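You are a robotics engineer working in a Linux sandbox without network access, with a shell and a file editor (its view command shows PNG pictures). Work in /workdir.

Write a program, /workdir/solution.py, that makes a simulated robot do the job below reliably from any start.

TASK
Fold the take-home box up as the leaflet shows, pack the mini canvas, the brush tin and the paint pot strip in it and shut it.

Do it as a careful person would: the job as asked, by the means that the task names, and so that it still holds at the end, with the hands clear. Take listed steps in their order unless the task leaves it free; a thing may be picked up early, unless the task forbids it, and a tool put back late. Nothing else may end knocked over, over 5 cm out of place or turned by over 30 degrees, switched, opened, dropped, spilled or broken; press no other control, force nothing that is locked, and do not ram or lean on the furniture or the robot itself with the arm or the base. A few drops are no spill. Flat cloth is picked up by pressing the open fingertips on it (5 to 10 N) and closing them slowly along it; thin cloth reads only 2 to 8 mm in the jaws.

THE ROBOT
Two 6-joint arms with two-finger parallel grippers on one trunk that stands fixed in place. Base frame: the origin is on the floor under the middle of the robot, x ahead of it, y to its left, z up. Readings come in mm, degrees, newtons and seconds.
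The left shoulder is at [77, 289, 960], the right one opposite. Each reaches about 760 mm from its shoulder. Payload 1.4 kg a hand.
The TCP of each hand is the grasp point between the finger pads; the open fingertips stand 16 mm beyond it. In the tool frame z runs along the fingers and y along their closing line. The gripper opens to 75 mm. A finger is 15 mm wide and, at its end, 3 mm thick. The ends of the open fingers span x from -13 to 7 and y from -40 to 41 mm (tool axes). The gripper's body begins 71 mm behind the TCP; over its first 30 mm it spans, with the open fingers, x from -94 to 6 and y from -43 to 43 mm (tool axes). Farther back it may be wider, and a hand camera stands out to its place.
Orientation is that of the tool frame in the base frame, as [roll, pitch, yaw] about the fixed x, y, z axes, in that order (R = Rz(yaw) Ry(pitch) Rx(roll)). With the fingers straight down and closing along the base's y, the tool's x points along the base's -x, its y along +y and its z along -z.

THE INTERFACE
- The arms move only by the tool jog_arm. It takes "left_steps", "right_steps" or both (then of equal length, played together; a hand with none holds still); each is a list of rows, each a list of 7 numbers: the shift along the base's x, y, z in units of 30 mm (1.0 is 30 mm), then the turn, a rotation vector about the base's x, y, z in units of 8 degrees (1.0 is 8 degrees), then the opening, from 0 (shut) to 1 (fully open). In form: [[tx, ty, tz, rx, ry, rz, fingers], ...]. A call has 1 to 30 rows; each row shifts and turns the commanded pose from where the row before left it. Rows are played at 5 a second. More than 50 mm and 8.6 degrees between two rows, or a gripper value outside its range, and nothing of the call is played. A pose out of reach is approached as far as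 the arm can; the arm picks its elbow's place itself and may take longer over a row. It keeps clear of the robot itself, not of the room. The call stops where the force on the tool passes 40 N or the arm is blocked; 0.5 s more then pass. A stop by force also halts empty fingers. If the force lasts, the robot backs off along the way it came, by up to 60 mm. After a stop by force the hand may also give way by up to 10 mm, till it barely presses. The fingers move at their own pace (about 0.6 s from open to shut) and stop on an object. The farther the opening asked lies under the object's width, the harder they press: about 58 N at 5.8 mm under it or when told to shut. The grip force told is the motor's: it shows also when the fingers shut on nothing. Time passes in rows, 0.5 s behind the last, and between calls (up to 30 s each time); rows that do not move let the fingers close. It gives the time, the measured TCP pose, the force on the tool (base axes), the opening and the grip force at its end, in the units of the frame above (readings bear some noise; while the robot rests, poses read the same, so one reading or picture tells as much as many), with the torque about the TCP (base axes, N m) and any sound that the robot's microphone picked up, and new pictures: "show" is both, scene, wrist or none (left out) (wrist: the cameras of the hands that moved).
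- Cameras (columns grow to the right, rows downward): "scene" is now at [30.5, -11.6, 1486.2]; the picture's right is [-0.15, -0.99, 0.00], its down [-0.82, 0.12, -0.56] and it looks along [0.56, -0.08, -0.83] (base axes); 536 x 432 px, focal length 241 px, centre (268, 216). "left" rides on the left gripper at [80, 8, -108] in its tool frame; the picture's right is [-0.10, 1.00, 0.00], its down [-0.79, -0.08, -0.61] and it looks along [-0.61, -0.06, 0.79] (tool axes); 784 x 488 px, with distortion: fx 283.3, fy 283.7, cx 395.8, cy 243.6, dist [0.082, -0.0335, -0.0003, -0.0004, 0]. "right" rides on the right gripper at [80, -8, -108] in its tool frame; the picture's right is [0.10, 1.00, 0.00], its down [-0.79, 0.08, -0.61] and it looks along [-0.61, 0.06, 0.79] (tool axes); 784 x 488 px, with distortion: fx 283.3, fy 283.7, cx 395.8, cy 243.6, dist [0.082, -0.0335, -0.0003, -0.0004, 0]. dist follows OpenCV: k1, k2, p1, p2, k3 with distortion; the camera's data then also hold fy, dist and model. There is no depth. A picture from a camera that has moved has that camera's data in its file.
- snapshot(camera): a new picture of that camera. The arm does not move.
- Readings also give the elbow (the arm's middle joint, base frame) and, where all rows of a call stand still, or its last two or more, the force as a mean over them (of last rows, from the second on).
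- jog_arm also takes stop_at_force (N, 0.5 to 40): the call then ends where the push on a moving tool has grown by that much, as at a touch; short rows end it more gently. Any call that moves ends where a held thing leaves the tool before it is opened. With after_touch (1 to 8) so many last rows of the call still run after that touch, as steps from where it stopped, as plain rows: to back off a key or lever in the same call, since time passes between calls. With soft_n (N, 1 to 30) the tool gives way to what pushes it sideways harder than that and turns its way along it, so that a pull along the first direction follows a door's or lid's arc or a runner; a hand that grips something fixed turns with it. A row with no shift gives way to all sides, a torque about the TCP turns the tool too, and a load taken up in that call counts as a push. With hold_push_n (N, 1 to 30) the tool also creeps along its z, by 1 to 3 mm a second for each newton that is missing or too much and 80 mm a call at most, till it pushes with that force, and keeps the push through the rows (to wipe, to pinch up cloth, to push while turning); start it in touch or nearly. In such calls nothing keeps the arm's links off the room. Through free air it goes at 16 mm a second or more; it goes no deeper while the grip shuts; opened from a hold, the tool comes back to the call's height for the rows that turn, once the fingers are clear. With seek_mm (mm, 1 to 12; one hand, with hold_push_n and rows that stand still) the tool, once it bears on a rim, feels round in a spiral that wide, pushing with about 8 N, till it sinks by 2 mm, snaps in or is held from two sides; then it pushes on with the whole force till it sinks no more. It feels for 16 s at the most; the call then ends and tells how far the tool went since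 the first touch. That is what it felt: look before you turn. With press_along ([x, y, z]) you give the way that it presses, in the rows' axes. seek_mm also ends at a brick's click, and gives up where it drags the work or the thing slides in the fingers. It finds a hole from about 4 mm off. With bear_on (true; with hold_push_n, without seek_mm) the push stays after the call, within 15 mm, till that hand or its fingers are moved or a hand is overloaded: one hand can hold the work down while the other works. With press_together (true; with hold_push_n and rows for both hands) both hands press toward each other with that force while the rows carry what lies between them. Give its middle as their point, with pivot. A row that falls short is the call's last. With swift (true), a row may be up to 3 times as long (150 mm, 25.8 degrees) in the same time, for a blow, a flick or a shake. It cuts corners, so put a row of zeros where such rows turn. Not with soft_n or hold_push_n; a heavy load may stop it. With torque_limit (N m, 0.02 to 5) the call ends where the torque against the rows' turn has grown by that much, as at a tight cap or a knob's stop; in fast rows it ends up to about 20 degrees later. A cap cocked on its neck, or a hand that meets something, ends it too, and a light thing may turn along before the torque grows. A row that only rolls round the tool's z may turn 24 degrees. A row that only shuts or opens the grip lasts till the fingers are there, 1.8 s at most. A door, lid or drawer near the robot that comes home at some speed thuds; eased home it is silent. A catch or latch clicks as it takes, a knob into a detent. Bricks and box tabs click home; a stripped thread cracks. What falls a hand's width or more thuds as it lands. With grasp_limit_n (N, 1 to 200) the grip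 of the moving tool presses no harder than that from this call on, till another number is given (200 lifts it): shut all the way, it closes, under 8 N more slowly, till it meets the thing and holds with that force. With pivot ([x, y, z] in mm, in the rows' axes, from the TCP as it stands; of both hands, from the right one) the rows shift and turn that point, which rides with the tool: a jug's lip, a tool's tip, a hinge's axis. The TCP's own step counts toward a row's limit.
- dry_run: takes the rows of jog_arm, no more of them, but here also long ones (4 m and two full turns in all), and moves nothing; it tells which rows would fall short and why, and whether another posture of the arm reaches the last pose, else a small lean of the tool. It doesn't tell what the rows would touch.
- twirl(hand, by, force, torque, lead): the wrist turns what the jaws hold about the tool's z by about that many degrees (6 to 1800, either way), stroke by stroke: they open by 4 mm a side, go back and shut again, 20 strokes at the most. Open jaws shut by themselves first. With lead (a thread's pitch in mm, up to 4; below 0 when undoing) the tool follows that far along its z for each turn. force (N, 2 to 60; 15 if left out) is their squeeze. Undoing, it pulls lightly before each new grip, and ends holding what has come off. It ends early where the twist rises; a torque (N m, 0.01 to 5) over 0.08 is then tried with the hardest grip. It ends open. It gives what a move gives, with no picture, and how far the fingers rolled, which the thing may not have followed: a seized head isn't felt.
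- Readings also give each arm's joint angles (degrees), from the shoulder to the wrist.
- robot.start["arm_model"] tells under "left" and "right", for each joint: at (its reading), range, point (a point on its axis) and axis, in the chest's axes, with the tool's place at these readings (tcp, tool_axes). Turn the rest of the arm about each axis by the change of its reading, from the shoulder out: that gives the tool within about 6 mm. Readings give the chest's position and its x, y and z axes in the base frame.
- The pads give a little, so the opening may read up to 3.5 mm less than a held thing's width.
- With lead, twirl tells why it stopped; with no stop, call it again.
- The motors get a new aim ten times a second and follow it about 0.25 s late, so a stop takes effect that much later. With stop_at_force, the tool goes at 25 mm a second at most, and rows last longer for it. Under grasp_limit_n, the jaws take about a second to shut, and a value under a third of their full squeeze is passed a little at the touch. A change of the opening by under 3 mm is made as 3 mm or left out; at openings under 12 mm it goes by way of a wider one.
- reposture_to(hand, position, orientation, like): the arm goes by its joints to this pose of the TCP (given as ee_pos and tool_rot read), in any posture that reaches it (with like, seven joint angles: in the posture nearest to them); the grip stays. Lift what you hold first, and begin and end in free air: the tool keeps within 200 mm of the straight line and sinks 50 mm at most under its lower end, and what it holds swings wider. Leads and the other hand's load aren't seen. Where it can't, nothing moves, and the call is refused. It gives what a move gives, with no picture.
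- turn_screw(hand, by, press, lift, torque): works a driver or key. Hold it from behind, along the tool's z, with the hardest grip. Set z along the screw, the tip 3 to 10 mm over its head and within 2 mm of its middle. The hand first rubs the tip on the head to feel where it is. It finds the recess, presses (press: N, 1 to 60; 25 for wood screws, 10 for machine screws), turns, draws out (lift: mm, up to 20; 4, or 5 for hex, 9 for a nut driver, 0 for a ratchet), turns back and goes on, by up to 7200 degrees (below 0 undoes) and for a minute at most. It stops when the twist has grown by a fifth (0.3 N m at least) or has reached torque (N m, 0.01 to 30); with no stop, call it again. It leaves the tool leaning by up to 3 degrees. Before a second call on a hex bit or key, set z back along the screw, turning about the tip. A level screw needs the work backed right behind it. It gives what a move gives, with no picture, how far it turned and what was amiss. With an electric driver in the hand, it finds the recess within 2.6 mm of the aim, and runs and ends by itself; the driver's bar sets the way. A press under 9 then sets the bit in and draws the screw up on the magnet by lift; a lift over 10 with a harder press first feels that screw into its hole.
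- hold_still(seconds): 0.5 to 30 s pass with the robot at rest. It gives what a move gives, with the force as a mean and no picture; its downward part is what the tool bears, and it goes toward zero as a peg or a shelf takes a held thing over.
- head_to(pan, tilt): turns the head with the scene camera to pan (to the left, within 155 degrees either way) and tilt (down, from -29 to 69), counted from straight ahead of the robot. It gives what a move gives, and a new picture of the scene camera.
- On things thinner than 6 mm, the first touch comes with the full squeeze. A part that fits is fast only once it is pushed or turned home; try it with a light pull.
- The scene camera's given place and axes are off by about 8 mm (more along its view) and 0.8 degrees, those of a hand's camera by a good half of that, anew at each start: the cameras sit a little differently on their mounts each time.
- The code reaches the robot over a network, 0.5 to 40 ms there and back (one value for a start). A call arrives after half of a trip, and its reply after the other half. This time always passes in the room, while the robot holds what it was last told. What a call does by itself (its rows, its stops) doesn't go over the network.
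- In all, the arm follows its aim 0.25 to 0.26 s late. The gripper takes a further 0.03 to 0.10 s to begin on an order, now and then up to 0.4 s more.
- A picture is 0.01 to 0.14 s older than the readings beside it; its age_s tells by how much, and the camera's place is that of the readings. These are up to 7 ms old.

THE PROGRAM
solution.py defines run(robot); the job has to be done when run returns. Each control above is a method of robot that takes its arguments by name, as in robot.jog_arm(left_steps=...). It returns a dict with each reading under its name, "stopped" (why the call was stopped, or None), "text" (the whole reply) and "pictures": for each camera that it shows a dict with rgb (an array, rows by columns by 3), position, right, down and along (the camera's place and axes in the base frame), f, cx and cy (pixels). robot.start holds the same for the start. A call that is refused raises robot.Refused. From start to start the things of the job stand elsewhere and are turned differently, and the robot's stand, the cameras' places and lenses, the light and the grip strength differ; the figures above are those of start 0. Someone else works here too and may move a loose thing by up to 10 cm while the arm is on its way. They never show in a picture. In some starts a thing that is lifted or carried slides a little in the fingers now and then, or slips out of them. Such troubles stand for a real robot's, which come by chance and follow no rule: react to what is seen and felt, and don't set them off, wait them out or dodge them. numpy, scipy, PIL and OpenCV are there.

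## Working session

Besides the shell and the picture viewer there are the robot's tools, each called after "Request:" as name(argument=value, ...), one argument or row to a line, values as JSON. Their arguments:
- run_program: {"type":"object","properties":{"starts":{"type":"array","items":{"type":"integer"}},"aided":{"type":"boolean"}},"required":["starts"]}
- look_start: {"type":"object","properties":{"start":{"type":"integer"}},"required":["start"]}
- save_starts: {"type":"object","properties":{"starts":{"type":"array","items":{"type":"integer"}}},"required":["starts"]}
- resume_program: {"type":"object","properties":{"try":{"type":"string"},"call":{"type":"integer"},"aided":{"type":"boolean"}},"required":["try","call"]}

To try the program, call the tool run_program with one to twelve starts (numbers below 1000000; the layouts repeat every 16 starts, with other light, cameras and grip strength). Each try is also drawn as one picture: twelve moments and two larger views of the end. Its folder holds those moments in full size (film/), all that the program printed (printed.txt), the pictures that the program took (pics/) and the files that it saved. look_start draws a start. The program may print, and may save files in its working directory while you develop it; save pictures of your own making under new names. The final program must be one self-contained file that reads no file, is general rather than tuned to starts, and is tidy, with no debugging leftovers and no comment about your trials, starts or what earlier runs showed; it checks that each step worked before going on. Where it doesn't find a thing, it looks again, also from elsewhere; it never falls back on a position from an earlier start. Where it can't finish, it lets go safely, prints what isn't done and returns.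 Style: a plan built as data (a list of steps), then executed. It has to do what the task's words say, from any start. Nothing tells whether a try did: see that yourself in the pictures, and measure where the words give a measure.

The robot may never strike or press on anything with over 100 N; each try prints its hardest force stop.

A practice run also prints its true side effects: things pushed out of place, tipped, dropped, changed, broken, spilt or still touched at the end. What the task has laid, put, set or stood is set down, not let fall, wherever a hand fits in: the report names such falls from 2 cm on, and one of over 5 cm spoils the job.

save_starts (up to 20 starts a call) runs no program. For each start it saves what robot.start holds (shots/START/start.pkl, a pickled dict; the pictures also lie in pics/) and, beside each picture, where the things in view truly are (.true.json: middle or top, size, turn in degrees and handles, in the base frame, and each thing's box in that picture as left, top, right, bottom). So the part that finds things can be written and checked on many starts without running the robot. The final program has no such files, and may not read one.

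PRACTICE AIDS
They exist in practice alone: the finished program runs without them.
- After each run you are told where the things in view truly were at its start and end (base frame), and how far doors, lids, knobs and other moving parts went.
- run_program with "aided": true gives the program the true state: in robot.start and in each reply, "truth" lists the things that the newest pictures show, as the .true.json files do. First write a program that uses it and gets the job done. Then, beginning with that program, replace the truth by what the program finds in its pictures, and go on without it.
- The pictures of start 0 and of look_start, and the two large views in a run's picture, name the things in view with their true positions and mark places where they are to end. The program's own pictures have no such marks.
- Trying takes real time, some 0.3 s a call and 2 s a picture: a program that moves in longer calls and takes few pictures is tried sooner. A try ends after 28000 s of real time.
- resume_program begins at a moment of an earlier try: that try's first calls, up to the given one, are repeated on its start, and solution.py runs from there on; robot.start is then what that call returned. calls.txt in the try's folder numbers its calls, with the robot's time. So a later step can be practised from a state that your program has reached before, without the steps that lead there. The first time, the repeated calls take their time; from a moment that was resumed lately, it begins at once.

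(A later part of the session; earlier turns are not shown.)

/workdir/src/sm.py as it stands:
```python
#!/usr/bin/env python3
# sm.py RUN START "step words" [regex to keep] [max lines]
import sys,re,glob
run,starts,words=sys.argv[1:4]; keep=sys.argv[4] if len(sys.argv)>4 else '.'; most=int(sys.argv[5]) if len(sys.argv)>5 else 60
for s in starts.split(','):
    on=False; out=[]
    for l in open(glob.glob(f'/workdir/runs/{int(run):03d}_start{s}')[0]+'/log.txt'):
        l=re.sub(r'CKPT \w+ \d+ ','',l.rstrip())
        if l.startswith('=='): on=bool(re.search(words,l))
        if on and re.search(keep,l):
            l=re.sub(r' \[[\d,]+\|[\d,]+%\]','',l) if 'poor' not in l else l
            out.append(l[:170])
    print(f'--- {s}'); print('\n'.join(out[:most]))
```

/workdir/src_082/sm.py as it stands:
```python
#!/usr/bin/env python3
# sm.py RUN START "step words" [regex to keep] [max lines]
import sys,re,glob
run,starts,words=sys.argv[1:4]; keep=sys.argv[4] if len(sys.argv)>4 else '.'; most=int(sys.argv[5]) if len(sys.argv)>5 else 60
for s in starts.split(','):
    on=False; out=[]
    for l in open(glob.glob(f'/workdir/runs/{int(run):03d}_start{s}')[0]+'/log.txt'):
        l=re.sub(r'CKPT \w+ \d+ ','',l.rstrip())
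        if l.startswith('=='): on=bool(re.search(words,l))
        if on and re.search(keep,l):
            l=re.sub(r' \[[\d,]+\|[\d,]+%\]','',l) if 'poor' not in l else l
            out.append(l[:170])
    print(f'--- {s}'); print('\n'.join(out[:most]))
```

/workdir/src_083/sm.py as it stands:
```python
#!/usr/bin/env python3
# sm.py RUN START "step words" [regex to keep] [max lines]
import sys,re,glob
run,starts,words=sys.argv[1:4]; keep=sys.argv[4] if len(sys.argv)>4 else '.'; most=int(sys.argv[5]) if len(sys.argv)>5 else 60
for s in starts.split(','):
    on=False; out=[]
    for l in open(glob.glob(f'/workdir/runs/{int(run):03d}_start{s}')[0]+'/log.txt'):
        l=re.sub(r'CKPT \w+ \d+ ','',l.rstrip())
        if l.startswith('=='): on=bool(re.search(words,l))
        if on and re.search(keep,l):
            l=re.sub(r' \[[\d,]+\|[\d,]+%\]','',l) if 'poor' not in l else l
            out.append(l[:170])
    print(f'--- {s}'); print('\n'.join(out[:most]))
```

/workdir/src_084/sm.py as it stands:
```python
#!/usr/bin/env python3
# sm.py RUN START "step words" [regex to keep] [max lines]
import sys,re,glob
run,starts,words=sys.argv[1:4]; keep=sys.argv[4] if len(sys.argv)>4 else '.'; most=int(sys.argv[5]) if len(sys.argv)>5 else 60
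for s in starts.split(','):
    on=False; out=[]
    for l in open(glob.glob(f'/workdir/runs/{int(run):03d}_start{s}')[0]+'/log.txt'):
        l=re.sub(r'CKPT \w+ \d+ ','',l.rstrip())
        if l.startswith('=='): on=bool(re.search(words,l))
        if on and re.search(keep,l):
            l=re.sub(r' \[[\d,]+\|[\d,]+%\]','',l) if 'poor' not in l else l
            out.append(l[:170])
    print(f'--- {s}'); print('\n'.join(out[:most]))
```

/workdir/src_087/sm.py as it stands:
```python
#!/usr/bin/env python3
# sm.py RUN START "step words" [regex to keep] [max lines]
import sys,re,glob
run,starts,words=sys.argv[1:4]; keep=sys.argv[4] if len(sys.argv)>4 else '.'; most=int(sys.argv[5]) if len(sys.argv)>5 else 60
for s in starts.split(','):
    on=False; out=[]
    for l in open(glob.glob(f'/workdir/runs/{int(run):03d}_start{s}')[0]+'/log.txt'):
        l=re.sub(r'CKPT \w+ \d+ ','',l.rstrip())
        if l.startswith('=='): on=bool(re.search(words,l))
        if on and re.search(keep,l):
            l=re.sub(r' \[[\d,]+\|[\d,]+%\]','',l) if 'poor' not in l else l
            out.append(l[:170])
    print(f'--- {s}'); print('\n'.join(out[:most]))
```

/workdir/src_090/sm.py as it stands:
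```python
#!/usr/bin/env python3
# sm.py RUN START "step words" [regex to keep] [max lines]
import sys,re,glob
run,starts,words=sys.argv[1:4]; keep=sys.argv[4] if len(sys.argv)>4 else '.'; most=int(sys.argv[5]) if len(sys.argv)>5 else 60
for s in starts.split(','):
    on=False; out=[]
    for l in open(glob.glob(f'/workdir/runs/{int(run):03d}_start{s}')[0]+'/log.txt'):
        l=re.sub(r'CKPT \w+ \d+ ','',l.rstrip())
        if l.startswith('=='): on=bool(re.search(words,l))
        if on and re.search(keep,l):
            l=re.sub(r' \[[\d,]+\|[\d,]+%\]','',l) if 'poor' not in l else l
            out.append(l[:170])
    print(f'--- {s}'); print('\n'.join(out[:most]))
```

Request:
run_program(
  starts=[48,0,16,32,49,17,50,18,62,30],
  aided=true,
)

```text
start 48: the program ran to its end; ended at 116 s after 70 calls; force stops 0; side effects: kit brushes is still touched; picture: runs/091_start48/film.png
truly, at the start (base frame, mm): take-home box middle [492.0, -295.0, 731.0], turned 171.0 degrees; mini canvas middle [486.0, 188.0, 738.0], turned 136.0 degrees; take-home box inside top [492.0, -296.0, 733.0], turned 171.0 degrees; brush tin middle [636.0, -44.0, 738.0], turned -51.0 degrees; paint pot strip middle [495.0, 9.0, 739.0], turned -96.0 degrees; take-home box right front ear middle [399.0, -161.0, 731.0], turned to -0.0 degrees (shut 90.0, open 0.0); take-home box right side middle [380.0, -277.0, 731.0], turned to -0.0 degrees (shut 90.0, open 0.0); take-home box front wall middle [511.0, -178.0, 731.0], turned to -0.0 degrees (shut 90.0, open 0.0); take-home box right back ear middle [362.0, -393.0, 731.0], turned to 0.0 degrees (shut 90.0, open 0.0); take-home box wall top middle [516.0, -148.0, 731.0], turned to -0.0 degrees (shut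 90.0, open 0.0); take-home box inner wall middle [520.0, -119.0, 731.0], turned to -0.0 degrees (shut 90.0, open 0.0); take-home box back wall middle [473.0, -411.0, 731.0], turned to -0.0 degrees (shut 90.0, open 0.0); take-home box left front ear middle [622.0, -196.0, 731.0], turned to -0.0 degrees (shut 90.0, open 0.0); take-home box right lid wing middle [353.0, -510.0, 731.0], turned to 0.0 degrees (shut 90.0, open 0.0); take-home box left side middle [604.0, -313.0, 731.0], turned to -0.0 degrees (shut 90.0, open 0.0)
truly, at the end (base frame, mm): take-home box middle [492.0, -295.0, 731.0], turned 171.0 degrees; mini canvas middle [486.0, 188.0, 738.0], turned 136.0 degrees; brush tin middle [570.0, -30.0, 738.0], turned -47.0 degrees; paint pot strip middle [549.0, 88.0, 742.0], turned -101.0 degrees; take-home box inner wall middle [520.0, -119.0, 731.0], turned to -0.0 degrees (shut 90.0, open 0.0); take-home box wall top middle [516.0, -148.0, 731.0], turned to -0.0 degrees (shut 90.0, open 0.0); take-home box front wall middle [511.0, -178.0, 731.0], turned to -0.0 degrees (shut 90.0, open 0.0); take-home box right front ear middle [399.0, -161.0, 731.0], turned to -0.0 degrees (shut 90.0, open 0.0); take-home box left front ear middle [622.0, -196.0, 731.0], turned to -0.0 degrees (shut 90.0, open 0.0); box leaflet middle [827.0, -28.0, 863.0], turned -87.0 degrees; take-home box right side middle [380.0, -277.0, 731.0], turned to -0.0 degrees (shut 90.0, open 0.0)
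truly, parts that move: take-home box right front ear turns from 90 (shut) to 0 (open) degrees: -0 at the start, -0 to -0 on the way, -0 at the end; take-home box right side turns from 90 (shut) to 0 (open) degrees: -0 at the start, -0 to -0 on the way, -0 at the end; take-home box front wall turns from 90 (shut) to 0 (open) degrees: -0 at the start, -0 to -0 on the way, -0 at the end; take-home box right back ear turns from 90 (shut) to 0 (open) degrees: 0 at the start, 0 to 0 on the way, 0 at the end; take-home box wall top turns from 90 (shut) to 0 (open) degrees: -0 at the start, -0 to -0 on the way, -0 at the end; take-home box inner wall turns from 90 (shut) to 0 (open) degrees: -0 at the start, -0 to -0 on the way, -0 at the end; take-home box back wall turns from 90 (shut) to 0 (open) degrees: -0 at the start, -0 to -0 on the way, -0 at the end; take-home box left front ear turns from 90 (shut) to 0 (open) degrees: -0 at the start, -0 to -0 on the way, -0 at the end
FAILED make room: SystemError('time cap') [] t=116

start 0: the program ran to its end; ended at 116 s after 70 calls; force stops 0; side effects: kit brushes is still touched; picture: runs/091_start0/film.png
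truly, at the start (base frame, mm): take-home box middle [492.0, -295.0, 731.0], turned 171.0 degrees; mini canvas middle [486.0, 188.0, 738.0], turned 136.0 degrees; take-home box inside top [492.0, -296.0, 733.0], turned 171.0 degrees; brush tin middle [636.0, -44.0, 738.0], turned -51.0 degrees; paint pot strip middle [495.0, 9.0, 739.0], turned -96.0 degrees; take-home box right front ear middle [399.0, -161.0, 731.0], turned to -0.0 degrees (shut 90.0, open 0.0); take-home box right side middle [380.0, -277.0, 731.0], turned to -0.0 degrees (shut 90.0, open 0.0); take-home box front wall middle [511.0, -178.0, 731.0], turned to -0.0 degrees (shut 90.0, open 0.0); take-home box right back ear middle [362.0, -393.0, 731.0], turned to 0.0 degrees (shut 90.0, open 0.0); take-home box wall top middle [516.0, -148.0, 731.0], turned to -0.0 degrees (shut 90.0, open 0.0); take-home box inner wall middle [520.0, -119.0, 731.0], turned to -0.0 degrees (shut 90.0, open 0.0); take-home box back wall middle [473.0, -411.0, 731.0], turned to -0.0 degrees (shut 90.0, open 0.0); take-home box left front ear middle [622.0, -196.0, 731.0], turned to -0.0 degrees (shut 90.0, open 0.0); take-home box right lid wing middle [353.0, -510.0, 731.0], turned to 0.0 degrees (shut 90.0, open 0.0); take-home box left side middle [604.0, -313.0, 731.0], turned to -0.0 degrees (shut 90.0, open 0.0)
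truly, at the end (base frame, mm): take-home box middle [492.0, -295.0, 731.0], turned 171.0 degrees; mini canvas middle [486.0, 188.0, 738.0], turned 136.0 degrees; take-home box inside top [492.0, -296.0, 733.0], turned 171.0 degrees; brush tin middle [505.0, 273.0, 762.0], turned -36.0 degrees; paint pot strip middle [405.0, 197.0, 739.0], turned -96.0 degrees; take-home box right lid wing middle [353.0, -510.0, 731.0], turned to 0.0 degrees (shut 90.0, open 0.0); take-home box right back ear middle [362.0, -393.0, 731.0], turned to 0.0 degrees (shut 90.0, open 0.0); take-home box lid middle [456.0, -523.0, 731.0], turned to 0.0 degrees (shut 90.0, open 0.0); take-home box back wall middle [473.0, -411.0, 731.0], turned to -0.0 degrees (shut 90.0, open 0.0); take-home box right side middle [380.0, -277.0, 731.0], turned to -0.0 degrees (shut 90.0, open 0.0); take-home box lid flap middle [438.0, -630.0, 731.0], turned to 0.0 degrees (shut 90.0, open 0.0); take-home box left lid wing middle [556.0, -543.0, 731.0], turned to 0.0 degrees (shut 90.0, open 0.0); take-home box left back ear middle [585.0, -429.0, 731.0], turned to 0.0 degrees (shut 90.0, open 0.0); take-home box right front ear middle [399.0, -161.0, 731.0], turned to -0.0 degrees (shut 90.0, open 0.0); take-home box inner wall middle [520.0, -119.0, 731.0], turned to -0.0 degrees (shut 90.0, open 0.0); take-home box left side middle [604.0, -313.0, 731.0], turned to -0.0 degrees (shut 90.0, open 0.0)
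truly, parts that move: take-home box right front ear turns from 90 (shut) to 0 (open) degrees: -0 at the start, -0 to -0 on the way, -0 at the end; take-home box right side turns from 90 (shut) to 0 (open) degrees: -0 at the start, -0 to -0 on the way, -0 at the end; take-home box front wall turns from 90 (shut) to 0 (open) degrees: -0 at the start, -0 to -0 on the way, -0 at the end; take-home box right back ear turns from 90 (shut) to 0 (open) degrees: 0 at the start, 0 to 0 on the way, 0 at the end; take-home box wall top turns from 90 (shut) to 0 (open) degrees: -0 at the start, -0 to -0 on the way, -0 at the end; take-home box inner wall turns from 90 (shut) to 0 (open) degrees: -0 at the start, -0 to -0 on the way, -0 at the end; take-home box back wall turns from 90 (shut) to 0 (open) degrees: -0 at the start, -0 to -0 on the way, -0 at the end; take-home box left front ear turns from 90 (shut) to 0 (open) degrees: -0 at the start, -0 to -0 on the way, -0 at the end
FAILED make room: SystemError('time cap') [] t=116

start 16: the program ran to its end; ended at 117 s after 73 calls; force stops 0; side effects: kit brushes is still touched; picture: runs/091_start16/film.png
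truly, at the start (base frame, mm): take-home box middle [492.0, -295.0, 731.0], turned 171.0 degrees; mini canvas middle [486.0, 188.0, 738.0], turned 136.0 degrees; take-home box inside top [492.0, -296.0, 733.0], turned 171.0 degrees; brush tin middle [636.0, -44.0, 738.0], turned -51.0 degrees; paint pot strip middle [495.0, 9.0, 739.0], turned -96.0 degrees; take-home box right side middle [380.0, -277.0, 731.0], turned to -0.0 degrees (shut 90.0, open 0.0); take-home box right front ear middle [399.0, -161.0, 731.0], turned to -0.0 degrees (shut 90.0, open 0.0); take-home box right back ear middle [362.0, -393.0, 731.0], turned to 0.0 degrees (shut 90.0, open 0.0); take-home box front wall middle [511.0, -178.0, 731.0], turned to -0.0 degrees (shut 90.0, open 0.0); take-home box back wall middle [473.0, -411.0, 731.0], turned to -0.0 degrees (shut 90.0, open 0.0); take-home box wall top middle [516.0, -148.0, 731.0], turned to -0.0 degrees (shut 90.0, open 0.0); take-home box inner wall middle [520.0, -119.0, 731.0], turned to -0.0 degrees (shut 90.0, open 0.0); take-home box right lid wing middle [353.0, -510.0, 731.0], turned to 0.0 degrees (shut 90.0, open 0.0); take-home box left side middle [604.0, -313.0, 731.0], turned to -0.0 degrees (shut 90.0, open 0.0); take-home box lid middle [456.0, -523.0, 731.0], turned to 0.0 degrees (shut 90.0, open 0.0); take-home box left front ear middle [622.0, -196.0, 731.0], turned to -0.0 degrees (shut 90.0, open 0.0)
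truly, at the end (base frame, mm): take-home box middle [492.0, -295.0, 731.0], turned 171.0 degrees; mini canvas middle [486.0, 212.0, 738.0], turned 136.0 degrees; brush tin middle [495.0, 3.0, 738.0], turned -40.0 degrees; paint pot strip middle [394.0, 221.0, 739.0], turned -95.0 degrees; take-home box inner wall middle [520.0, -119.0, 731.0], turned to -0.0 degrees (shut 90.0, open 0.0); take-home box wall top middle [516.0, -148.0, 731.0], turned to -0.0 degrees (shut 90.0, open 0.0); take-home box front wall middle [511.0, -178.0, 731.0], turned to -0.0 degrees (shut 90.0, open 0.0); take-home box right front ear middle [399.0, -161.0, 731.0], turned to -0.0 degrees (shut 90.0, open 0.0); take-home box left front ear middle [622.0, -196.0, 731.0], turned to -0.0 degrees (shut 90.0, open 0.0); take-home box right side middle [380.0, -277.0, 731.0], turned to -0.0 degrees (shut 90.0, open 0.0); box leaflet middle [827.0, -28.0, 863.0], turned -87.0 degrees; take-home box back wall middle [473.0, -411.0, 731.0], turned to -0.0 degrees (shut 90.0, open 0.0); take-home box left back ear middle [585.0, -429.0, 731.0], turned to 0.0 degrees (shut 90.0, open 0.0)
truly, parts that move: take-home box right side turns from 90 (shut) to 0 (open) degrees: -0 at the start, -0 to -0 on the way, -0 at the end; take-home box right front ear turns from 90 (shut) to 0 (open) degrees: -0 at the start, -0 to -0 on the way, -0 at the end; take-home box right back ear turns from 90 (shut) to 0 (open) degrees: 0 at the start, 0 to 0 on the way, 0 at the end; take-home box front wall turns from 90 (shut) to 0 (open) degrees: -0 at the start, -0 to -0 on the way, -0 at the end; take-home box back wall turns from 90 (shut) to 0 (open) degrees: -0 at the start, -0 to -0 on the way, -0 at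 the end; take-home box wall top turns from 90 (shut) to 0 (open) degrees: -0 at the start, -0 to -0 on the way, -0 at the end; take-home box inner wall turns from 90 (shut) to 0 (open) degrees: -0 at the start, -0 to -0 on the way, -0 at the end; take-home box right lid wing turns from 90 (shut) to 0 (open) degrees: 0 at the start, 0 to 0 on the way, 0 at the end
FAILED make room: SystemError('time cap') [] t=117

start 32: the program ran to its end; ended at 115 s after 74 calls; force stops 0; side effects: none; picture: runs/091_start32/film.png
truly, at the start (base frame, mm): take-home box middle [492.0, -295.0, 731.0], turned 171.0 degrees; mini canvas middle [486.0, 188.0, 738.0], turned 136.0 degrees; take-home box inside top [492.0, -296.0, 733.0], turned 171.0 degrees; brush tin middle [636.0, -44.0, 738.0], turned -51.0 degrees; paint pot strip middle [495.0, 9.0, 739.0], turned -96.0 degrees; take-home box right front ear middle [399.0, -161.0, 731.0], turned to -0.0 degrees (shut 90.0, open 0.0); take-home box right side middle [380.0, -277.0, 731.0], turned to -0.0 degrees (shut 90.0, open 0.0); take-home box front wall middle [511.0, -178.0, 731.0], turned to -0.0 degrees (shut 90.0, open 0.0); take-home box wall top middle [516.0, -148.0, 731.0], turned to -0.0 degrees (shut 90.0, open 0.0); take-home box right back ear middle [362.0, -393.0, 731.0], turned to 0.0 degrees (shut 90.0, open 0.0); take-home box inner wall middle [520.0, -119.0, 731.0], turned to -0.0 degrees (shut 90.0, open 0.0); take-home box back wall middle [473.0, -411.0, 731.0], turned to -0.0 degrees (shut 90.0, open 0.0); take-home box left front ear middle [622.0, -196.0, 731.0], turned to -0.0 degrees (shut 90.0, open 0.0); take-home box left side middle [604.0, -313.0, 731.0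], turned to -0.0 degrees (shut 90.0, open 0.0); take-home box right lid wing middle [353.0, -510.0, 731.0], turned to 0.0 degrees (shut 90.0, open 0.0); take-home box left back ear middle [585.0, -429.0, 731.0], turned to 0.0 degrees (shut 90.0, open 0.0)
truly, at the end (base frame, mm): take-home box middle [492.0, -295.0, 731.0], turned 171.0 degrees; mini canvas middle [486.0, 188.0, 738.0], turned 136.0 degrees; take-home box inside top [492.0, -296.0, 733.0], turned 171.0 degrees; brush tin middle [495.0, 9.0, 738.0], turned -40.0 degrees; paint pot strip middle [399.0, 211.0, 739.0], turned -95.0 degrees; take-home box inner wall middle [520.0, -119.0, 731.0], turned to -0.0 degrees (shut 90.0, open 0.0); take-home box wall top middle [516.0, -148.0, 731.0], turned to -0.0 degrees (shut 90.0, open 0.0); take-home box front wall middle [511.0, -178.0, 731.0], turned to -0.0 degrees (shut 90.0, open 0.0); take-home box right front ear middle [399.0, -161.0, 731.0], turned to -0.0 degrees (shut 90.0, open 0.0); take-home box right lid wing middle [353.0, -510.0, 731.0], turned to 0.0 degrees (shut 90.0, open 0.0); take-home box right back ear middle [362.0, -393.0, 731.0], turned to 0.0 degrees (shut 90.0, open 0.0); take-home box left front ear middle [622.0, -196.0, 731.0], turned to -0.0 degrees (shut 90.0, open 0.0); take-home box lid middle [456.0, -523.0, 731.0], turned to 0.0 degrees (shut 90.0, open 0.0); take-home box back wall middle [473.0, -411.0, 731.0], turned to -0.0 degrees (shut 90.0, open 0.0); take-home box right side middle [380.0, -277.0, 731.0], turned to -0.0 degrees (shut 90.0, open 0.0); take-home box lid flap middle [438.0, -630.0, 731.0], turned to 0.0 degrees (shut 90.0, open 0.0)
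truly, parts that move: take-home box right front ear turns from 90 (shut) to 0 (open) degrees: -0 at the start, -0 to -0 on the way, -0 at the end; take-home box right side turns from 90 (shut) to 0 (open) degrees: -0 at the start, -0 to -0 on the way, -0 at the end; take-home box front wall turns from 90 (shut) to 0 (open) degrees: -0 at the start, -0 to -0 on the way, -0 at the end; take-home box wall top turns from 90 (shut) to 0 (open) degrees: -0 at the start, -0 to -0 on the way, -0 at the end; take-home box right back ear turns from 90 (shut) to 0 (open) degrees: 0 at the start, 0 to 0 on the way, 0 at the end; take-home box inner wall turns from 90 (shut) to 0 (open) degrees: -0 at the start, -0 to -0 on the way, -0 at the end; take-home box back wall turns from 90 (shut) to 0 (open) degrees: -0 at the start, -0 to -0 on the way, -0 at the end; take-home box left front ear turns from 90 (shut) to 0 (open) degrees: -0 at the start, -0 to -0 on the way, -0 at the end
FAILED make room: SystemError('time cap') [] t=115

start 49: the program ran to its end; ended at 100 s after 63 calls; force stops 0; side effects: none; picture: runs/091_start49/film.png
truly, at the start (base frame, mm): take-home box middle [472.0, -267.0, 731.0], turned -175.0 degrees; mini canvas middle [437.0, 260.0, 738.0], turned -158.0 degrees; take-home box inside top [472.0, -269.0, 733.0], turned -175.0 degrees; brush tin middle [569.0, 20.0, 738.0], turned -160.0 degrees; paint pot strip middle [434.0, 66.0, 739.0], turned -140.0 degrees; take-home box right front ear middle [350.0, -159.0, 731.0], turned to -0.0 degrees (shut 90.0, open 0.0); take-home box right side middle [359.0, -276.0, 731.0], turned to 0.0 degrees (shut 90.0, open 0.0); take-home box inner wall middle [458.0,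 -90.0, 731.0], turned to -0.0 degrees (shut 90.0, open 0.0); take-home box front wall middle [462.0, -149.0, 731.0], turned to -0.0 degrees (shut 90.0, open 0.0); take-home box wall top middle [460.0, -120.0, 731.0], turned to -0.0 degrees (shut 90.0, open 0.0); take-home box right back ear middle [369.0, -394.0, 731.0], turned to 0.0 degrees (shut 90.0, open 0.0); take-home box left front ear middle [575.0, -141.0, 731.0], turned to -0.0 degrees (shut 90.0, open 0.0); take-home box back wall middle [482.0, -385.0, 731.0], turned to -0.0 degrees (shut 90.0, open 0.0); take-home box left side middle [585.0, -258.0, 731.0], turned to 0.0 degrees (shut 90.0, open 0.0)
truly, at the end (base frame, mm): take-home box middle [472.0, -267.0, 731.0], turned -175.0 degrees; mini canvas middle [437.0, 260.0, 738.0], turned -158.0 degrees; take-home box inside top [472.0, -269.0, 733.0], turned -175.0 degrees; brush tin middle [415.0, 321.0, 738.0], turned -159.0 degrees; paint pot strip middle [433.0, 159.0, 739.0], turned -166.0 degrees; take-home box right back ear middle [369.0, -394.0, 731.0], turned to 0.0 degrees (shut 90.0, open 0.0); take-home box right lid wing middle [389.0, -510.0, 731.0], turned to 0.0 degrees (shut 90.0, open 0.0); take-home box right side middle [359.0, -276.0, 731.0], turned to 0.0 degrees (shut 90.0, open 0.0); take-home box back wall middle [482.0, -385.0, 731.0], turned to -0.0 degrees (shut 90.0, open 0.0); take-home box lid middle [491.0, -498.0, 731.0], turned to 0.0 degrees (shut 90.0, open 0.0); take-home box lid flap middle [500.0, -606.0, 731.0], turned to 0.0 degrees (shut 90.0, open 0.0); take-home box right front ear middle [350.0, -159.0, 731.0], turned to -0.0 degrees (shut 90.0, open 0.0); take-home box left lid wing middle [594.0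, -493.0, 731.0], turned to 0.0 degrees (shut 90.0, open 0.0); take-home box left back ear middle [594.0, -375.0, 731.0], turned to 0.0 degrees (shut 90.0, open 0.0); take-home box front wall middle [462.0, -149.0, 731.0], turned to -0.0 degrees (shut 90.0, open 0.0); take-home box left side middle [585.0, -258.0, 731.0], turned to 0.0 degrees (shut 90.0, open 0.0)
truly, parts that move: take-home box right front ear turns from 90 (shut) to 0 (open) degrees: -0 at the start, -0 to -0 on the way, -0 at the end; take-home box right side turns from 90 (shut) to 0 (open) degrees: 0 at the start, 0 to 0 on the way, 0 at the end; take-home box inner wall turns from 90 (shut) to 0 (open) degrees: -0 at the start, -0 to -0 on the way, -0 at the end; take-home box front wall turns from 90 (shut) to 0 (open) degrees: -0 at the start, -0 to -0 on the way, -0 at the end; take-home box wall top turns from 90 (shut) to 0 (open) degrees: -0 at the start, -0 to -0 on the way, -0 at the end; take-home box right back ear turns from 90 (shut) to 0 (open) degrees: 0 at the start, 0 to 0 on the way, 0 at the end; take-home box left front ear turns from 90 (shut) to 0 (open) degrees: -0 at the start, -0 to -0 on the way, -0 at the end; take-home box back wall turns from 90 (shut) to 0 (open) degrees: -0 at the start, -0 to -0 on the way, -0 at the end
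END [] t=100

start 17: the program ran to its end; ended at 114 s after 70 calls; force stops 0; side effects: none; picture: runs/091_start17/film.png
truly, at the start (base frame, mm): take-home box middle [472.0, -267.0, 731.0], turned -175.0 degrees; mini canvas middle [437.0, 260.0, 738.0], turned -158.0 degrees; take-home box inside top [472.0, -269.0, 733.0], turned -175.0 degrees; brush tin middle [569.0, 20.0, 738.0], turned -160.0 degrees; paint pot strip middle [434.0, 66.0, 739.0], turned -140.0 degrees; take-home box right front ear middle [350.0, -159.0, 731.0], turned to -0.0 degrees (shut 90.0, open 0.0); take-home box right side middle [359.0, -276.0, 731.0], turned to 0.0 degrees (shut 90.0, open 0.0); take-home box front wall middle [462.0, -149.0, 731.0], turned to -0.0 degrees (shut 90.0, open 0.0); take-home box inner wall middle [458.0, -90.0, 731.0], turned to -0.0 degrees (shut 90.0, open 0.0); take-home box wall top middle [460.0, -120.0, 731.0], turned to -0.0 degrees (shut 90.0, open 0.0); take-home box right back ear middle [369.0, -394.0, 731.0], turned to 0.0 degrees (shut 90.0, open 0.0); take-home box back wall middle [482.0, -385.0, 731.0], turned to -0.0 degrees (shut 90.0, open 0.0); take-home box left front ear middle [575.0, -141.0, 731.0], turned to -0.0 degrees (shut 90.0, open 0.0); take-home box left side middle [585.0, -258.0, 731.0], turned to 0.0 degrees (shut 90.0, open 0.0); take-home box right lid wing middle [389.0, -510.0, 731.0], turned to 0.0 degrees (shut 90.0, open 0.0); take-home box left back ear middle [594.0, -375.0, 731.0], turned to 0.0 degrees (shut 90.0, open 0.0)
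truly, at the end (base frame, mm): take-home box middle [472.0, -267.0, 731.0], turned -175.0 degrees; mini canvas middle [437.0, 260.0, 738.0], turned -158.0 degrees; take-home box inside top [472.0, -269.0, 733.0], turned -175.0 degrees; brush tin middle [541.0, 173.0, 738.0], turned -135.0 degrees; paint pot strip middle [455.0, 175.0, 739.0], turned -139.0 degrees; take-home box right back ear middle [369.0, -394.0, 731.0], turned to 0.0 degrees (shut 90.0, open 0.0); take-home box right lid wing middle [389.0, -510.0, 731.0], turned to 0.0 degrees (shut 90.0, open 0.0); box leaflet middle [778.0, 32.0, 863.0], turned -87.0 degrees; take-home box right side middle [359.0, -276.0, 731.0], turned to 0.0 degrees (shut 90.0, open 0.0); take-home box back wall middle [482.0, -385.0, 731.0], turned to -0.0 degrees (shut 90.0, open 0.0); take-home box lid middle [491.0, -498.0, 731.0], turned to 0.0 degrees (shut 90.0, open 0.0); take-home box inner wall middle [458.0, -90.0, 731.0], turned to -0.0 degrees (shut 90.0, open 0.0); take-home box wall top middle [460.0, -120.0, 731.0], turned to -0.0 degrees (shut 90.0, open 0.0); take-home box left front ear middle [575.0, -141.0, 731.0], turned to -0.0 degrees (shut 90.0, open 0.0); take-home box lid flap middle [500.0, -606.0, 731.0], turned to 0.0 degrees (shut 90.0, open 0.0); take-home box front wall middle [462.0, -149.0, 731.0], turned to -0.0 degrees (shut 90.0, open 0.0)
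truly, parts that move: take-home box right front ear turns from 90 (shut) to 0 (open) degrees: -0 at the start, -0 to -0 on the way, -0 at the end; take-home box right side turns from 90 (shut) to 0 (open) degrees: 0 at the start, 0 to 0 on the way, 0 at the end; take-home box front wall turns from 90 (shut) to 0 (open) degrees: -0 at the start, -0 to -0 on the way, -0 at the end; take-home box inner wall turns from 90 (shut) to 0 (open) degrees: -0 at the start, -0 to -0 on the way, -0 at the end; take-home box wall top turns from 90 (shut) to 0 (open) degrees: -0 at the start, -0 to -0 on the way, -0 at the end; take-home box right back ear turns from 90 (shut) to 0 (open) degrees: 0 at the start, 0 to 0 on the way, 0 at the end; take-home box back wall turns from 90 (shut) to 0 (open) degrees: -0 at the start, -0 to -0 on the way, -0 at the end; take-home box left front ear turns from 90 (shut) to 0 (open) degrees: -0 at the start, -0 to -0 on the way, -0 at the end
END [] t=114

start 50: the program ran to its end; ended at 98 s after 62 calls; force stops 0; side effects: none; picture: runs/091_start50/film.png
truly, at the start (base frame, mm): take-home box middle [540.0, -190.0, 731.0], turned 153.0 degrees; mini canvas middle [454.0, 171.0, 738.0], turned -39.0 degrees; take-home box inside top [539.0, -191.0, 733.0], turned 153.0 degrees; brush tin middle [565.0, 235.0, 738.0], turned -8.0 degrees; paint pot strip middle [616.0, 61.0, 739.0], turned 130.0 degrees; take-home box right side middle [439.0, -138.0, 731.0], turned to 0.0 degrees (shut 90.0, open 0.0); take-home box right back ear middle [385.0, -243.0, 731.0], turned to 0.0 degrees (shut 90.0, open 0.0); take-home box right front ear middle [493.0, -34.0, 731.0], turned to -0.0 degrees (shut 90.0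, open 0.0); take-home box right lid wing middle [341.0, -352.0, 731.0], turned to 0.0 degrees (shut 90.0, open 0.0); take-home box back wall middle [486.0, -295.0, 731.0], turned to -0.0 degrees (shut 90.0, open 0.0); take-home box front wall middle [593.0, -84.0, 731.0], turned to -0.0 degrees (shut 90.0, open 0.0)
truly, at the end (base frame, mm): take-home box middle [540.0, -190.0, 731.0], turned 153.0 degrees; mini canvas middle [441.0, 201.0, 738.0], turned -36.0 degrees; take-home box inside top [539.0, -191.0, 733.0], turned 153.0 degrees; brush tin middle [565.0, 235.0, 738.0], turned -8.0 degrees; paint pot strip middle [436.0, 300.0, 739.0], turned 131.0 degrees; take-home box right lid wing middle [341.0, -352.0, 731.0], turned to 0.0 degrees (shut 90.0, open 0.0); take-home box lid flap middle [385.0, -492.0, 731.0], turned to 0.0 degrees (shut 90.0, open 0.0); take-home box lid middle [434.0, -396.0, 731.0], turned to 0.0 degrees (shut 90.0, open 0.0); take-home box right back ear middle [385.0, -243.0, 731.0], turned to 0.0 degrees (shut 90.0, open 0.0); take-home box left lid wing middle [524.0, -446.0, 731.0], turned to 0.0 degrees (shut 90.0, open 0.0); take-home box back wall middle [486.0, -295.0, 731.0], turned to -0.0 degrees (shut 90.0, open 0.0); take-home box right front ear middle [493.0, -34.0, 731.0], turned to -0.0 degrees (shut 90.0, open 0.0); take-home box left back ear middle [586.0, -346.0, 731.0], turned to 0.0 degrees (shut 90.0, open 0.0); take-home box inner wall middle [620.0, -32.0, 731.0], turned to -0.0 degrees (shut 90.0, open 0.0); take-home box right side middle [439.0, -138.0, 731.0], turned to 0.0 degrees (shut 90.0, open 0.0); take-home box wall top middle [607.0, -58.0, 731.0], turned to -0.0 degrees (shut 90.0, open 0.0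)
truly, parts that move: take-home box right side turns from 90 (shut) to 0 (open) degrees: 0 at the start, 0 to 0 on the way, 0 at the end; take-home box right back ear turns from 90 (shut) to 0 (open) degrees: 0 at the start, 0 to 0 on the way, 0 at the end; take-home box right front ear turns from 90 (shut) to 0 (open) degrees: -0 at the start, -0 to -0 on the way, -0 at the end; take-home box right lid wing turns from 90 (shut) to 0 (open) degrees: 0 at the start, 0 to 0 on the way, 0 at the end; take-home box back wall turns from 90 (shut) to 0 (open) degrees: -0 at the start, -0 to -0 on the way, -0 at the end; take-home box front wall turns from 90 (shut) to 0 (open) degrees: -0 at the start, -0 to -0 on the way, -0 at the end; take-home box lid flap turns from 90 (shut) to 0 (open) degrees: 0 at the start, 0 to 0 on the way, 0 at the end; take-home box lid turns from 90 (shut) to 0 (open) degrees: 0 at the start, 0 to 0 on the way, 0 at the end
END [] t=98

start 18: the program ran to its end; ended at 96 s after 63 calls; force stops 0; side effects: none; picture: runs/091_start18/film.png
truly, at the start (base frame, mm): take-home box middle [540.0, -190.0, 731.0], turned 153.0 degrees; mini canvas middle [454.0, 171.0, 738.0], turned -39.0 degrees; take-home box inside top [539.0, -191.0, 733.0], turned 153.0 degrees; brush tin middle [565.0, 235.0, 738.0], turned -8.0 degrees; paint pot strip middle [616.0, 61.0, 739.0], turned 130.0 degrees; take-home box right back ear middle [385.0, -243.0, 731.0], turned to 0.0 degrees (shut 90.0, open 0.0); take-home box right side middle [439.0, -138.0, 731.0], turned to 0.0 degrees (shut 90.0, open 0.0); take-home box back wall middle [486.0, -295.0, 731.0], turned to -0.0 degrees (shut 90.0, open 0.0); take-home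 box right front ear middle [493.0, -34.0, 731.0], turned to -0.0 degrees (shut 90.0, open 0.0); take-home box right lid wing middle [341.0, -352.0, 731.0], turned to 0.0 degrees (shut 90.0, open 0.0); take-home box lid middle [434.0, -396.0, 731.0], turned to 0.0 degrees (shut 90.0, open 0.0); take-home box front wall middle [593.0, -84.0, 731.0], turned to -0.0 degrees (shut 90.0, open 0.0); take-home box wall top middle [607.0, -58.0, 731.0], turned to -0.0 degrees (shut 90.0, open 0.0); take-home box left back ear middle [586.0, -346.0, 731.0], turned to 0.0 degrees (shut 90.0, open 0.0); take-home box left side middle [640.0, -241.0, 731.0], turned to -0.0 degrees (shut 90.0, open 0.0); take-home box inner wall middle [620.0, -32.0, 731.0], turned to -0.0 degrees (shut 90.0, open 0.0)
truly, at the end (base frame, mm): take-home box middle [540.0, -190.0, 731.0], turned 153.0 degrees; mini canvas middle [428.0, 208.0, 738.0], turned -36.0 degrees; take-home box inside top [539.0, -191.0, 733.0], turned 153.0 degrees; brush tin middle [565.0, 235.0, 738.0], turned -8.0 degrees; paint pot strip middle [440.0, 301.0, 739.0], turned 132.0 degrees; take-home box right lid wing middle [341.0, -352.0, 731.0], turned to 0.0 degrees (shut 90.0, open 0.0); take-home box lid flap middle [385.0, -492.0, 731.0], turned to 0.0 degrees (shut 90.0, open 0.0); take-home box lid middle [434.0, -396.0, 731.0], turned to 0.0 degrees (shut 90.0, open 0.0); take-home box right back ear middle [385.0, -243.0, 731.0], turned to 0.0 degrees (shut 90.0, open 0.0); take-home box left lid wing middle [524.0, -446.0, 731.0], turned to 0.0 degrees (shut 90.0, open 0.0); take-home box back wall middle [486.0, -295.0, 731.0], turned to -0.0 degrees (shut 90.0, open 0.0); take-home box right front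 ear middle [493.0, -34.0, 731.0], turned to -0.0 degrees (shut 90.0, open 0.0); take-home box left back ear middle [586.0, -346.0, 731.0], turned to 0.0 degrees (shut 90.0, open 0.0); take-home box right side middle [439.0, -138.0, 731.0], turned to 0.0 degrees (shut 90.0, open 0.0); take-home box inner wall middle [620.0, -32.0, 731.0], turned to -0.0 degrees (shut 90.0, open 0.0); take-home box wall top middle [607.0, -58.0, 731.0], turned to -0.0 degrees (shut 90.0, open 0.0)
truly, parts that move: take-home box right back ear turns from 90 (shut) to 0 (open) degrees: 0 at the start, 0 to 0 on the way, 0 at the end; take-home box right side turns from 90 (shut) to 0 (open) degrees: 0 at the start, 0 to 0 on the way, 0 at the end; take-home box back wall turns from 90 (shut) to 0 (open) degrees: -0 at the start, -0 to -0 on the way, -0 at the end; take-home box right front ear turns from 90 (shut) to 0 (open) degrees: -0 at the start, -0 to -0 on the way, -0 at the end; take-home box right lid wing turns from 90 (shut) to 0 (open) degrees: 0 at the start, 0 to 0 on the way, 0 at the end; take-home box lid turns from 90 (shut) to 0 (open) degrees: 0 at the start, 0 to 0 on the way, 0 at the end; take-home box front wall turns from 90 (shut) to 0 (open) degrees: -0 at the start, -0 to -0 on the way, -0 at the end; take-home box wall top turns from 90 (shut) to 0 (open) degrees: -0 at the start, -0 to -0 on the way, -0 at the end
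END [] t=96

start 62: the program ran to its end; ended at 116 s after 68 calls; force stops 0; side effects: kit brushes is still touched; picture: runs/091_start62/film.png
truly, at the start (base frame, mm): take-home box middle [511.0, -311.0, 731.0], turned 167.0 degrees; mini canvas middle [490.0, 84.0, 738.0], turned 90.0 degrees; take-home box inside top [511.0, -313.0, 733.0], turned 167.0 degrees; brush tin middle [606.0, 17.0, 738.0], turned -131.0 degrees; paint pot strip middle [523.0, -66.0, 739.0], turned 179.0 degrees; take-home box right side middle [401.0, -285.0, 731.0], turned to 0.0 degrees (shut 90.0, open 0.0); take-home box right front ear middle [429.0, -171.0, 731.0], turned to -0.0 degrees (shut 90.0, open 0.0); take-home box right back ear middle [374.0, -399.0, 731.0], turned to 0.0 degrees (shut 90.0, open 0.0); take-home box front wall middle [539.0, -196.0, 731.0], turned to -0.0 degrees (shut 90.0, open 0.0); take-home box wall top middle [546.0, -167.0, 731.0], turned to -0.0 degrees (shut 90.0, open 0.0); take-home box back wall middle [484.0, -426.0, 731.0], turned to -0.0 degrees (shut 90.0, open 0.0); take-home box inner wall middle [553.0, -139.0, 731.0], turned to -0.0 degrees (shut 90.0, open 0.0); take-home box right lid wing middle [357.0, -516.0, 731.0], turned to 0.0 degrees (shut 90.0, open 0.0); take-home box left side middle [622.0, -338.0, 731.0], turned to 0.0 degrees (shut 90.0, open 0.0); take-home box lid middle [458.0, -536.0, 731.0], turned to 0.0 degrees (shut 90.0, open 0.0); take-home box left front ear middle [649.0, -223.0, 731.0], turned to -0.0 degrees (shut 90.0, open 0.0)
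truly, at the end (base frame, mm): take-home box middle [511.0, -311.0, 731.0], turned 167.0 degrees; mini canvas middle [481.0, 201.0, 738.0], turned 90.0 degrees; take-home box inside top [511.0, -313.0, 733.0], turned 167.0 degrees; brush tin middle [401.0, 216.0, 763.0], turned -81.0 degrees; paint pot strip middle [450.0, -23.0, 739.0], turned -172.0 degrees; take-home box right back ear middle [374.0, -399.0, 731.0], turned to 0.0 degrees (shut 90.0, open 0.0); take-home box right lid wing middle [357.0, -516.0, 731.0], turned to 0.0 degrees (shut 90.0, open 0.0); take-home box right side middle [401.0, -285.0, 731.0], turned to 0.0 degrees (shut 90.0, open 0.0); take-home box lid middle [458.0, -536.0, 731.0], turned to 0.0 degrees (shut 90.0, open 0.0); take-home box back wall middle [484.0, -426.0, 731.0], turned to -0.0 degrees (shut 90.0, open 0.0); take-home box lid flap middle [432.0, -642.0, 731.0], turned to 0.0 degrees (shut 90.0, open 0.0); take-home box right front ear middle [429.0, -171.0, 731.0], turned to -0.0 degrees (shut 90.0, open 0.0); take-home box left lid wing middle [557.0, -564.0, 731.0], turned to 0.0 degrees (shut 90.0, open 0.0); take-home box left back ear middle [594.0, -452.0, 731.0], turned to 0.0 degrees (shut 90.0, open 0.0); take-home box inner wall middle [553.0, -139.0, 731.0], turned to -0.0 degrees (shut 90.0, open 0.0); take-home box front wall middle [539.0, -196.0, 731.0], turned to -0.0 degrees (shut 90.0, open 0.0)
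truly, parts that move: take-home box right side turns from 90 (shut) to 0 (open) degrees: 0 at the start, 0 to 0 on the way, 0 at the end; take-home box right front ear turns from 90 (shut) to 0 (open) degrees: -0 at the start, -0 to -0 on the way, -0 at the end; take-home box right back ear turns from 90 (shut) to 0 (open) degrees: 0 at the start, 0 to 0 on the way, 0 at the end; take-home box front wall turns from 90 (shut) to 0 (open) degrees: -0 at the start, -0 to -0 on the way, -0 at the end; take-home box wall top turns from 90 (shut) to 0 (open) degrees: -0 at the start, -0 to -0 on the way, -0 at the end; take-home box back wall turns from 90 (shut) to 0 (open) degrees: -0 at the start, -0 to -0 on the way, -0 at the end; take-home box inner wall turns from 90 (shut) to 0 (open) degrees: -0 at the start, -0 to -0 on the way, -0 at the end; take-home box right lid wing turns from 90 (shut) to 0 (open) degrees: 0 at the start, 0 to 0 on the way, 0 at the end
FAILED make room: SystemError('time cap') [] t=116

start 30: the program ran to its end; ended at 115 s after 71 calls; force stops 0; side effects: kit brushes is still touched; picture: runs/091_start30/film.png
truly, at the start (base frame, mm): take-home box middle [511.0, -311.0, 731.0], turned 167.0 degrees; mini canvas middle [490.0, 84.0, 738.0], turned 90.0 degrees; take-home box inside top [511.0, -313.0, 733.0], turned 167.0 degrees; brush tin middle [606.0, 17.0, 738.0], turned -131.0 degrees; paint pot strip middle [523.0, -66.0, 739.0], turned 179.0 degrees; take-home box right side middle [401.0, -285.0, 731.0], turned to 0.0 degrees (shut 90.0, open 0.0); take-home box right front ear middle [429.0, -171.0, 731.0], turned to -0.0 degrees (shut 90.0, open 0.0); take-home box right back ear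 middle [374.0, -399.0, 731.0], turned to 0.0 degrees (shut 90.0, open 0.0); take-home box front wall middle [539.0, -196.0, 731.0], turned to -0.0 degrees (shut 90.0, open 0.0); take-home box wall top middle [546.0, -167.0, 731.0], turned to -0.0 degrees (shut 90.0, open 0.0); take-home box inner wall middle [553.0, -139.0, 731.0], turned to -0.0 degrees (shut 90.0, open 0.0); take-home box back wall middle [484.0, -426.0, 731.0], turned to -0.0 degrees (shut 90.0, open 0.0); take-home box right lid wing middle [357.0, -516.0, 731.0], turned to 0.0 degrees (shut 90.0, open 0.0); take-home box left side middle [622.0, -338.0, 731.0], turned to 0.0 degrees (shut 90.0, open 0.0); take-home box left front ear middle [649.0, -223.0, 731.0], turned to -0.0 degrees (shut 90.0, open 0.0); take-home box lid middle [458.0, -536.0, 731.0], turned to 0.0 degrees (shut 90.0, open 0.0)
truly, at the end (base frame, mm): take-home box middle [511.0, -311.0, 731.0], turned 167.0 degrees; mini canvas middle [484.0, 182.0, 738.0], turned 90.0 degrees; take-home box inside top [511.0, -313.0, 733.0], turned 167.0 degrees; brush tin middle [407.0, 213.0, 765.0], turned -108.0 degrees; paint pot strip middle [440.0, -28.0, 739.0], turned -172.0 degrees; take-home box right back ear middle [374.0, -399.0, 731.0], turned to 0.0 degrees (shut 90.0, open 0.0); take-home box right lid wing middle [357.0, -516.0, 731.0], turned to 0.0 degrees (shut 90.0, open 0.0); take-home box lid middle [458.0, -536.0, 731.0], turned to 0.0 degrees (shut 90.0, open 0.0); take-home box right side middle [401.0, -285.0, 731.0], turned to 0.0 degrees (shut 90.0, open 0.0); take-home box back wall middle [484.0, -426.0, 731.0], turned to -0.0 degrees (shut 90.0, open 0.0); take-home box lid flap middle [432.0, -642.0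, 731.0], turned to 0.0 degrees (shut 90.0, open 0.0); take-home box left lid wing middle [557.0, -564.0, 731.0], turned to 0.0 degrees (shut 90.0, open 0.0); take-home box right front ear middle [429.0, -171.0, 731.0], turned to -0.0 degrees (shut 90.0, open 0.0); take-home box left back ear middle [594.0, -452.0, 731.0], turned to 0.0 degrees (shut 90.0, open 0.0); take-home box inner wall middle [553.0, -139.0, 731.0], turned to -0.0 degrees (shut 90.0, open 0.0); take-home box left side middle [622.0, -338.0, 731.0], turned to 0.0 degrees (shut 90.0, open 0.0)
truly, parts that move: take-home box right side turns from 90 (shut) to 0 (open) degrees: 0 at the start, 0 to 0 on the way, 0 at the end; take-home box right front ear turns from 90 (shut) to 0 (open) degrees: -0 at the start, -0 to -0 on the way, -0 at the end; take-home box right back ear turns from 90 (shut) to 0 (open) degrees: 0 at the start, 0 to 0 on the way, 0 at the end; take-home box front wall turns from 90 (shut) to 0 (open) degrees: -0 at the start, -0 to -0 on the way, -0 at the end; take-home box wall top turns from 90 (shut) to 0 (open) degrees: -0 at the start, -0 to -0 on the way, -0 at the end; take-home box inner wall turns from 90 (shut) to 0 (open) degrees: -0 at the start, -0 to -0 on the way, -0 at the end; take-home box back wall turns from 90 (shut) to 0 (open) degrees: -0 at the start, -0 to -0 on the way, -0 at the end; take-home box right lid wing turns from 90 (shut) to 0 (open) degrees: 0 at the start, 0 to 0 on the way, 0 at the end
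FAILED make room: SystemError('time cap') [] t=115
```

```bash
cd /workdir/src; python3 sm.py 91 48,0,16,32,49,17,50,18,62,30 "make room" "sunk|dragged|left it|TROUBLE|carry" 14 | cut -c1-140
```

```text
--- 48
10 carry left (0, 8, 0, 0) to [406. 216.  84.] at 500,8,84 true 495,9,739,84
23 left it at 568,48,84 true 561,47,739,82
42 dragged right 16 at 636,-42,127 true 636,-44,738,129
44 carry left (0, 0, -8, 0) to [406. 216.  84.] at 567,46,82 true 561,47,739,82
59 left it at 732,125,93 true 549,88,742,79
--- 0
10 carry left (0, 8, 0, 0) to [420. 220.  84.] at 512,32,84 true 495,9,739,84
25 left it at 420,220,83 true 405,197,739,84
44 dragged right 16 at 606,-13,131 true 584,-30,738,133
60 dragged right 16 at 511,21,143 true 495,5,738,140
62 carry left (0, -15, 0, 180) to [520. 300. 143.] at 517,33,140 true 495,5,738,140
    if np.linalg.norm(start[:2] - base) > 585 or not self.carry('left', name, self.free_spots(name, wish, least_y, yaw)):
  File "solution.py", line 1362, in carry
--- 16
10 carry left (0, 0, 0, 180) to [496. 206. 136.] at 495,181,136 true 486,188,738,136
26 left it at 496,206,136 true 486,212,738,136
29 carry left (0, 8, 0, 0) to [406. 216.  84.] at 501,1,84 true 495,9,739,84
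45 left it at 408,217,85 true 394,221,739,85
64 dragged right 16 at 589,-38,133 true 581,-31,738,133
--- 32
14 carry left (0, 8, 0, 0) to [414. 223.  84.] at 509,19,85 true 495,9,739,84
30 left it at 414,225,86 true 399,211,739,85
52 dragged right 16 at 596,-15,133 true 586,-26,738,133
71 dragged right 16 at 507,18,139 true 495,9,738,140
73 carry left (0, -15, 0, 180) to [514. 293. 139.] at 510,23,141 true 495,9,738,140
    if np.linalg.norm(start[:2] - base) > 585 or not self.carry('left', name, self.free_spots(name, wish, least_y, yaw)):
  File "solution.py", line 1356, in carry
--- 49
10 carry left (0, 0, 0, 0) to [438. 160.  14.] at 439,66,39 true 434,66,739,40
25 left it at 438,160,14 true 433,159,739,14
45 dragged left 16 at 489,68,20 true 482,67,738,20
47 carry left (0, 0, 0, 0) to [418. 330.  20.] at 486,71,19 true 482,67,738,20
63 left it at 419,327,20 true 415,321,738,21
--- 17
10 carry left (0, 0, 0, 0) to [454. 180.  41.] at 432,70,40 true 434,66,739,40
25 left it at 453,181,42 true 455,175,739,41
28 carry left (15, 15, 0, 180) to [544. 180.  45.] at 576,22,20 true 569,20,738,20
28 TROUBLE the left hand cannot reach [572.  19. 812.] [  38.   79.   18.   75.  103. -108.]
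52 dragged left 16 at 477,79,20 true 475,71,738,20
54 carry left (0, 0, 0, 0) to [544. 180.  45.] at 474,79,20 true 475,71,738,20
70 left it at 530,179,46 true 541,173,738,45
--- 50
10 carry left (0, 0, 0, 180) to [434. 197. 144.] at 450,164,141 true 454,171,738,141
26 left it at 437,195,144 true 441,201,738,144
44 dragged left 16 at 525,88,131 true 529,98,739,129
46 carry left (0, -8, 0, 180) to [434. 297. 131.] at 526,94,129 true 529,98,739,129
62 left it at 431,296,131 true 436,300,739,131
--- 18
10 carry left (0, 0, 0, 180) to [428. 200. 144.] at 453,163,141 true 454,171,738,141
25 left it at 428,201,144 true 428,208,738,144
45 dragged left 16 at 518,93,131 true 519,103,739,130
47 carry left (0, -8, 0, 180) to [438. 300. 131.] at 519,98,130 true 519,103,739,130
63 left it at 439,298,132 true 440,301,739,132
--- 62
10 carry left (0, 0, 0, 0) to [494. 203.  90.] at 505,83,89 true 490,84,738,90
25 left it at 494,205,90 true 481,201,738,90
43 dragged left 16 at 553,53,49 true 534,55,738,49
59 dragged right 16 at 465,-24,9 true 450,-23,739,8
61 carry left (0, 8, 0, 180) to [414. 223.  99.] at 551,61,50 true 534,55,738,49
    if np.linalg.norm(start[:2] - base) > 585 or not self.carry('left', name, self.free_spots(name, wish, least_y, yaw)):
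  File "solution.py", line 1360, in carry
--- 30
10 carry left (0, 0, 0, 0) to [488. 190.  90.] at 495,90,89 true 490,84,738,90
26 left it at 488,190,90 true 484,182,738,90
44 dragged left 16 at 515,64,47 true 513,67,738,47
61 dragged right 16 at 440,-29,6 true 440,-28,739,8
63 carry left (0, 0, 0, 0) to [408. 220.  72.] at 518,76,47 true 513,67,738,47
    if np.linalg.norm(start[:2] - base) > 585 or not self.carry('left', name, self.free_spots(name, wish, least_y, yaw)):
  File "solution.py", line 1362, in carry
```

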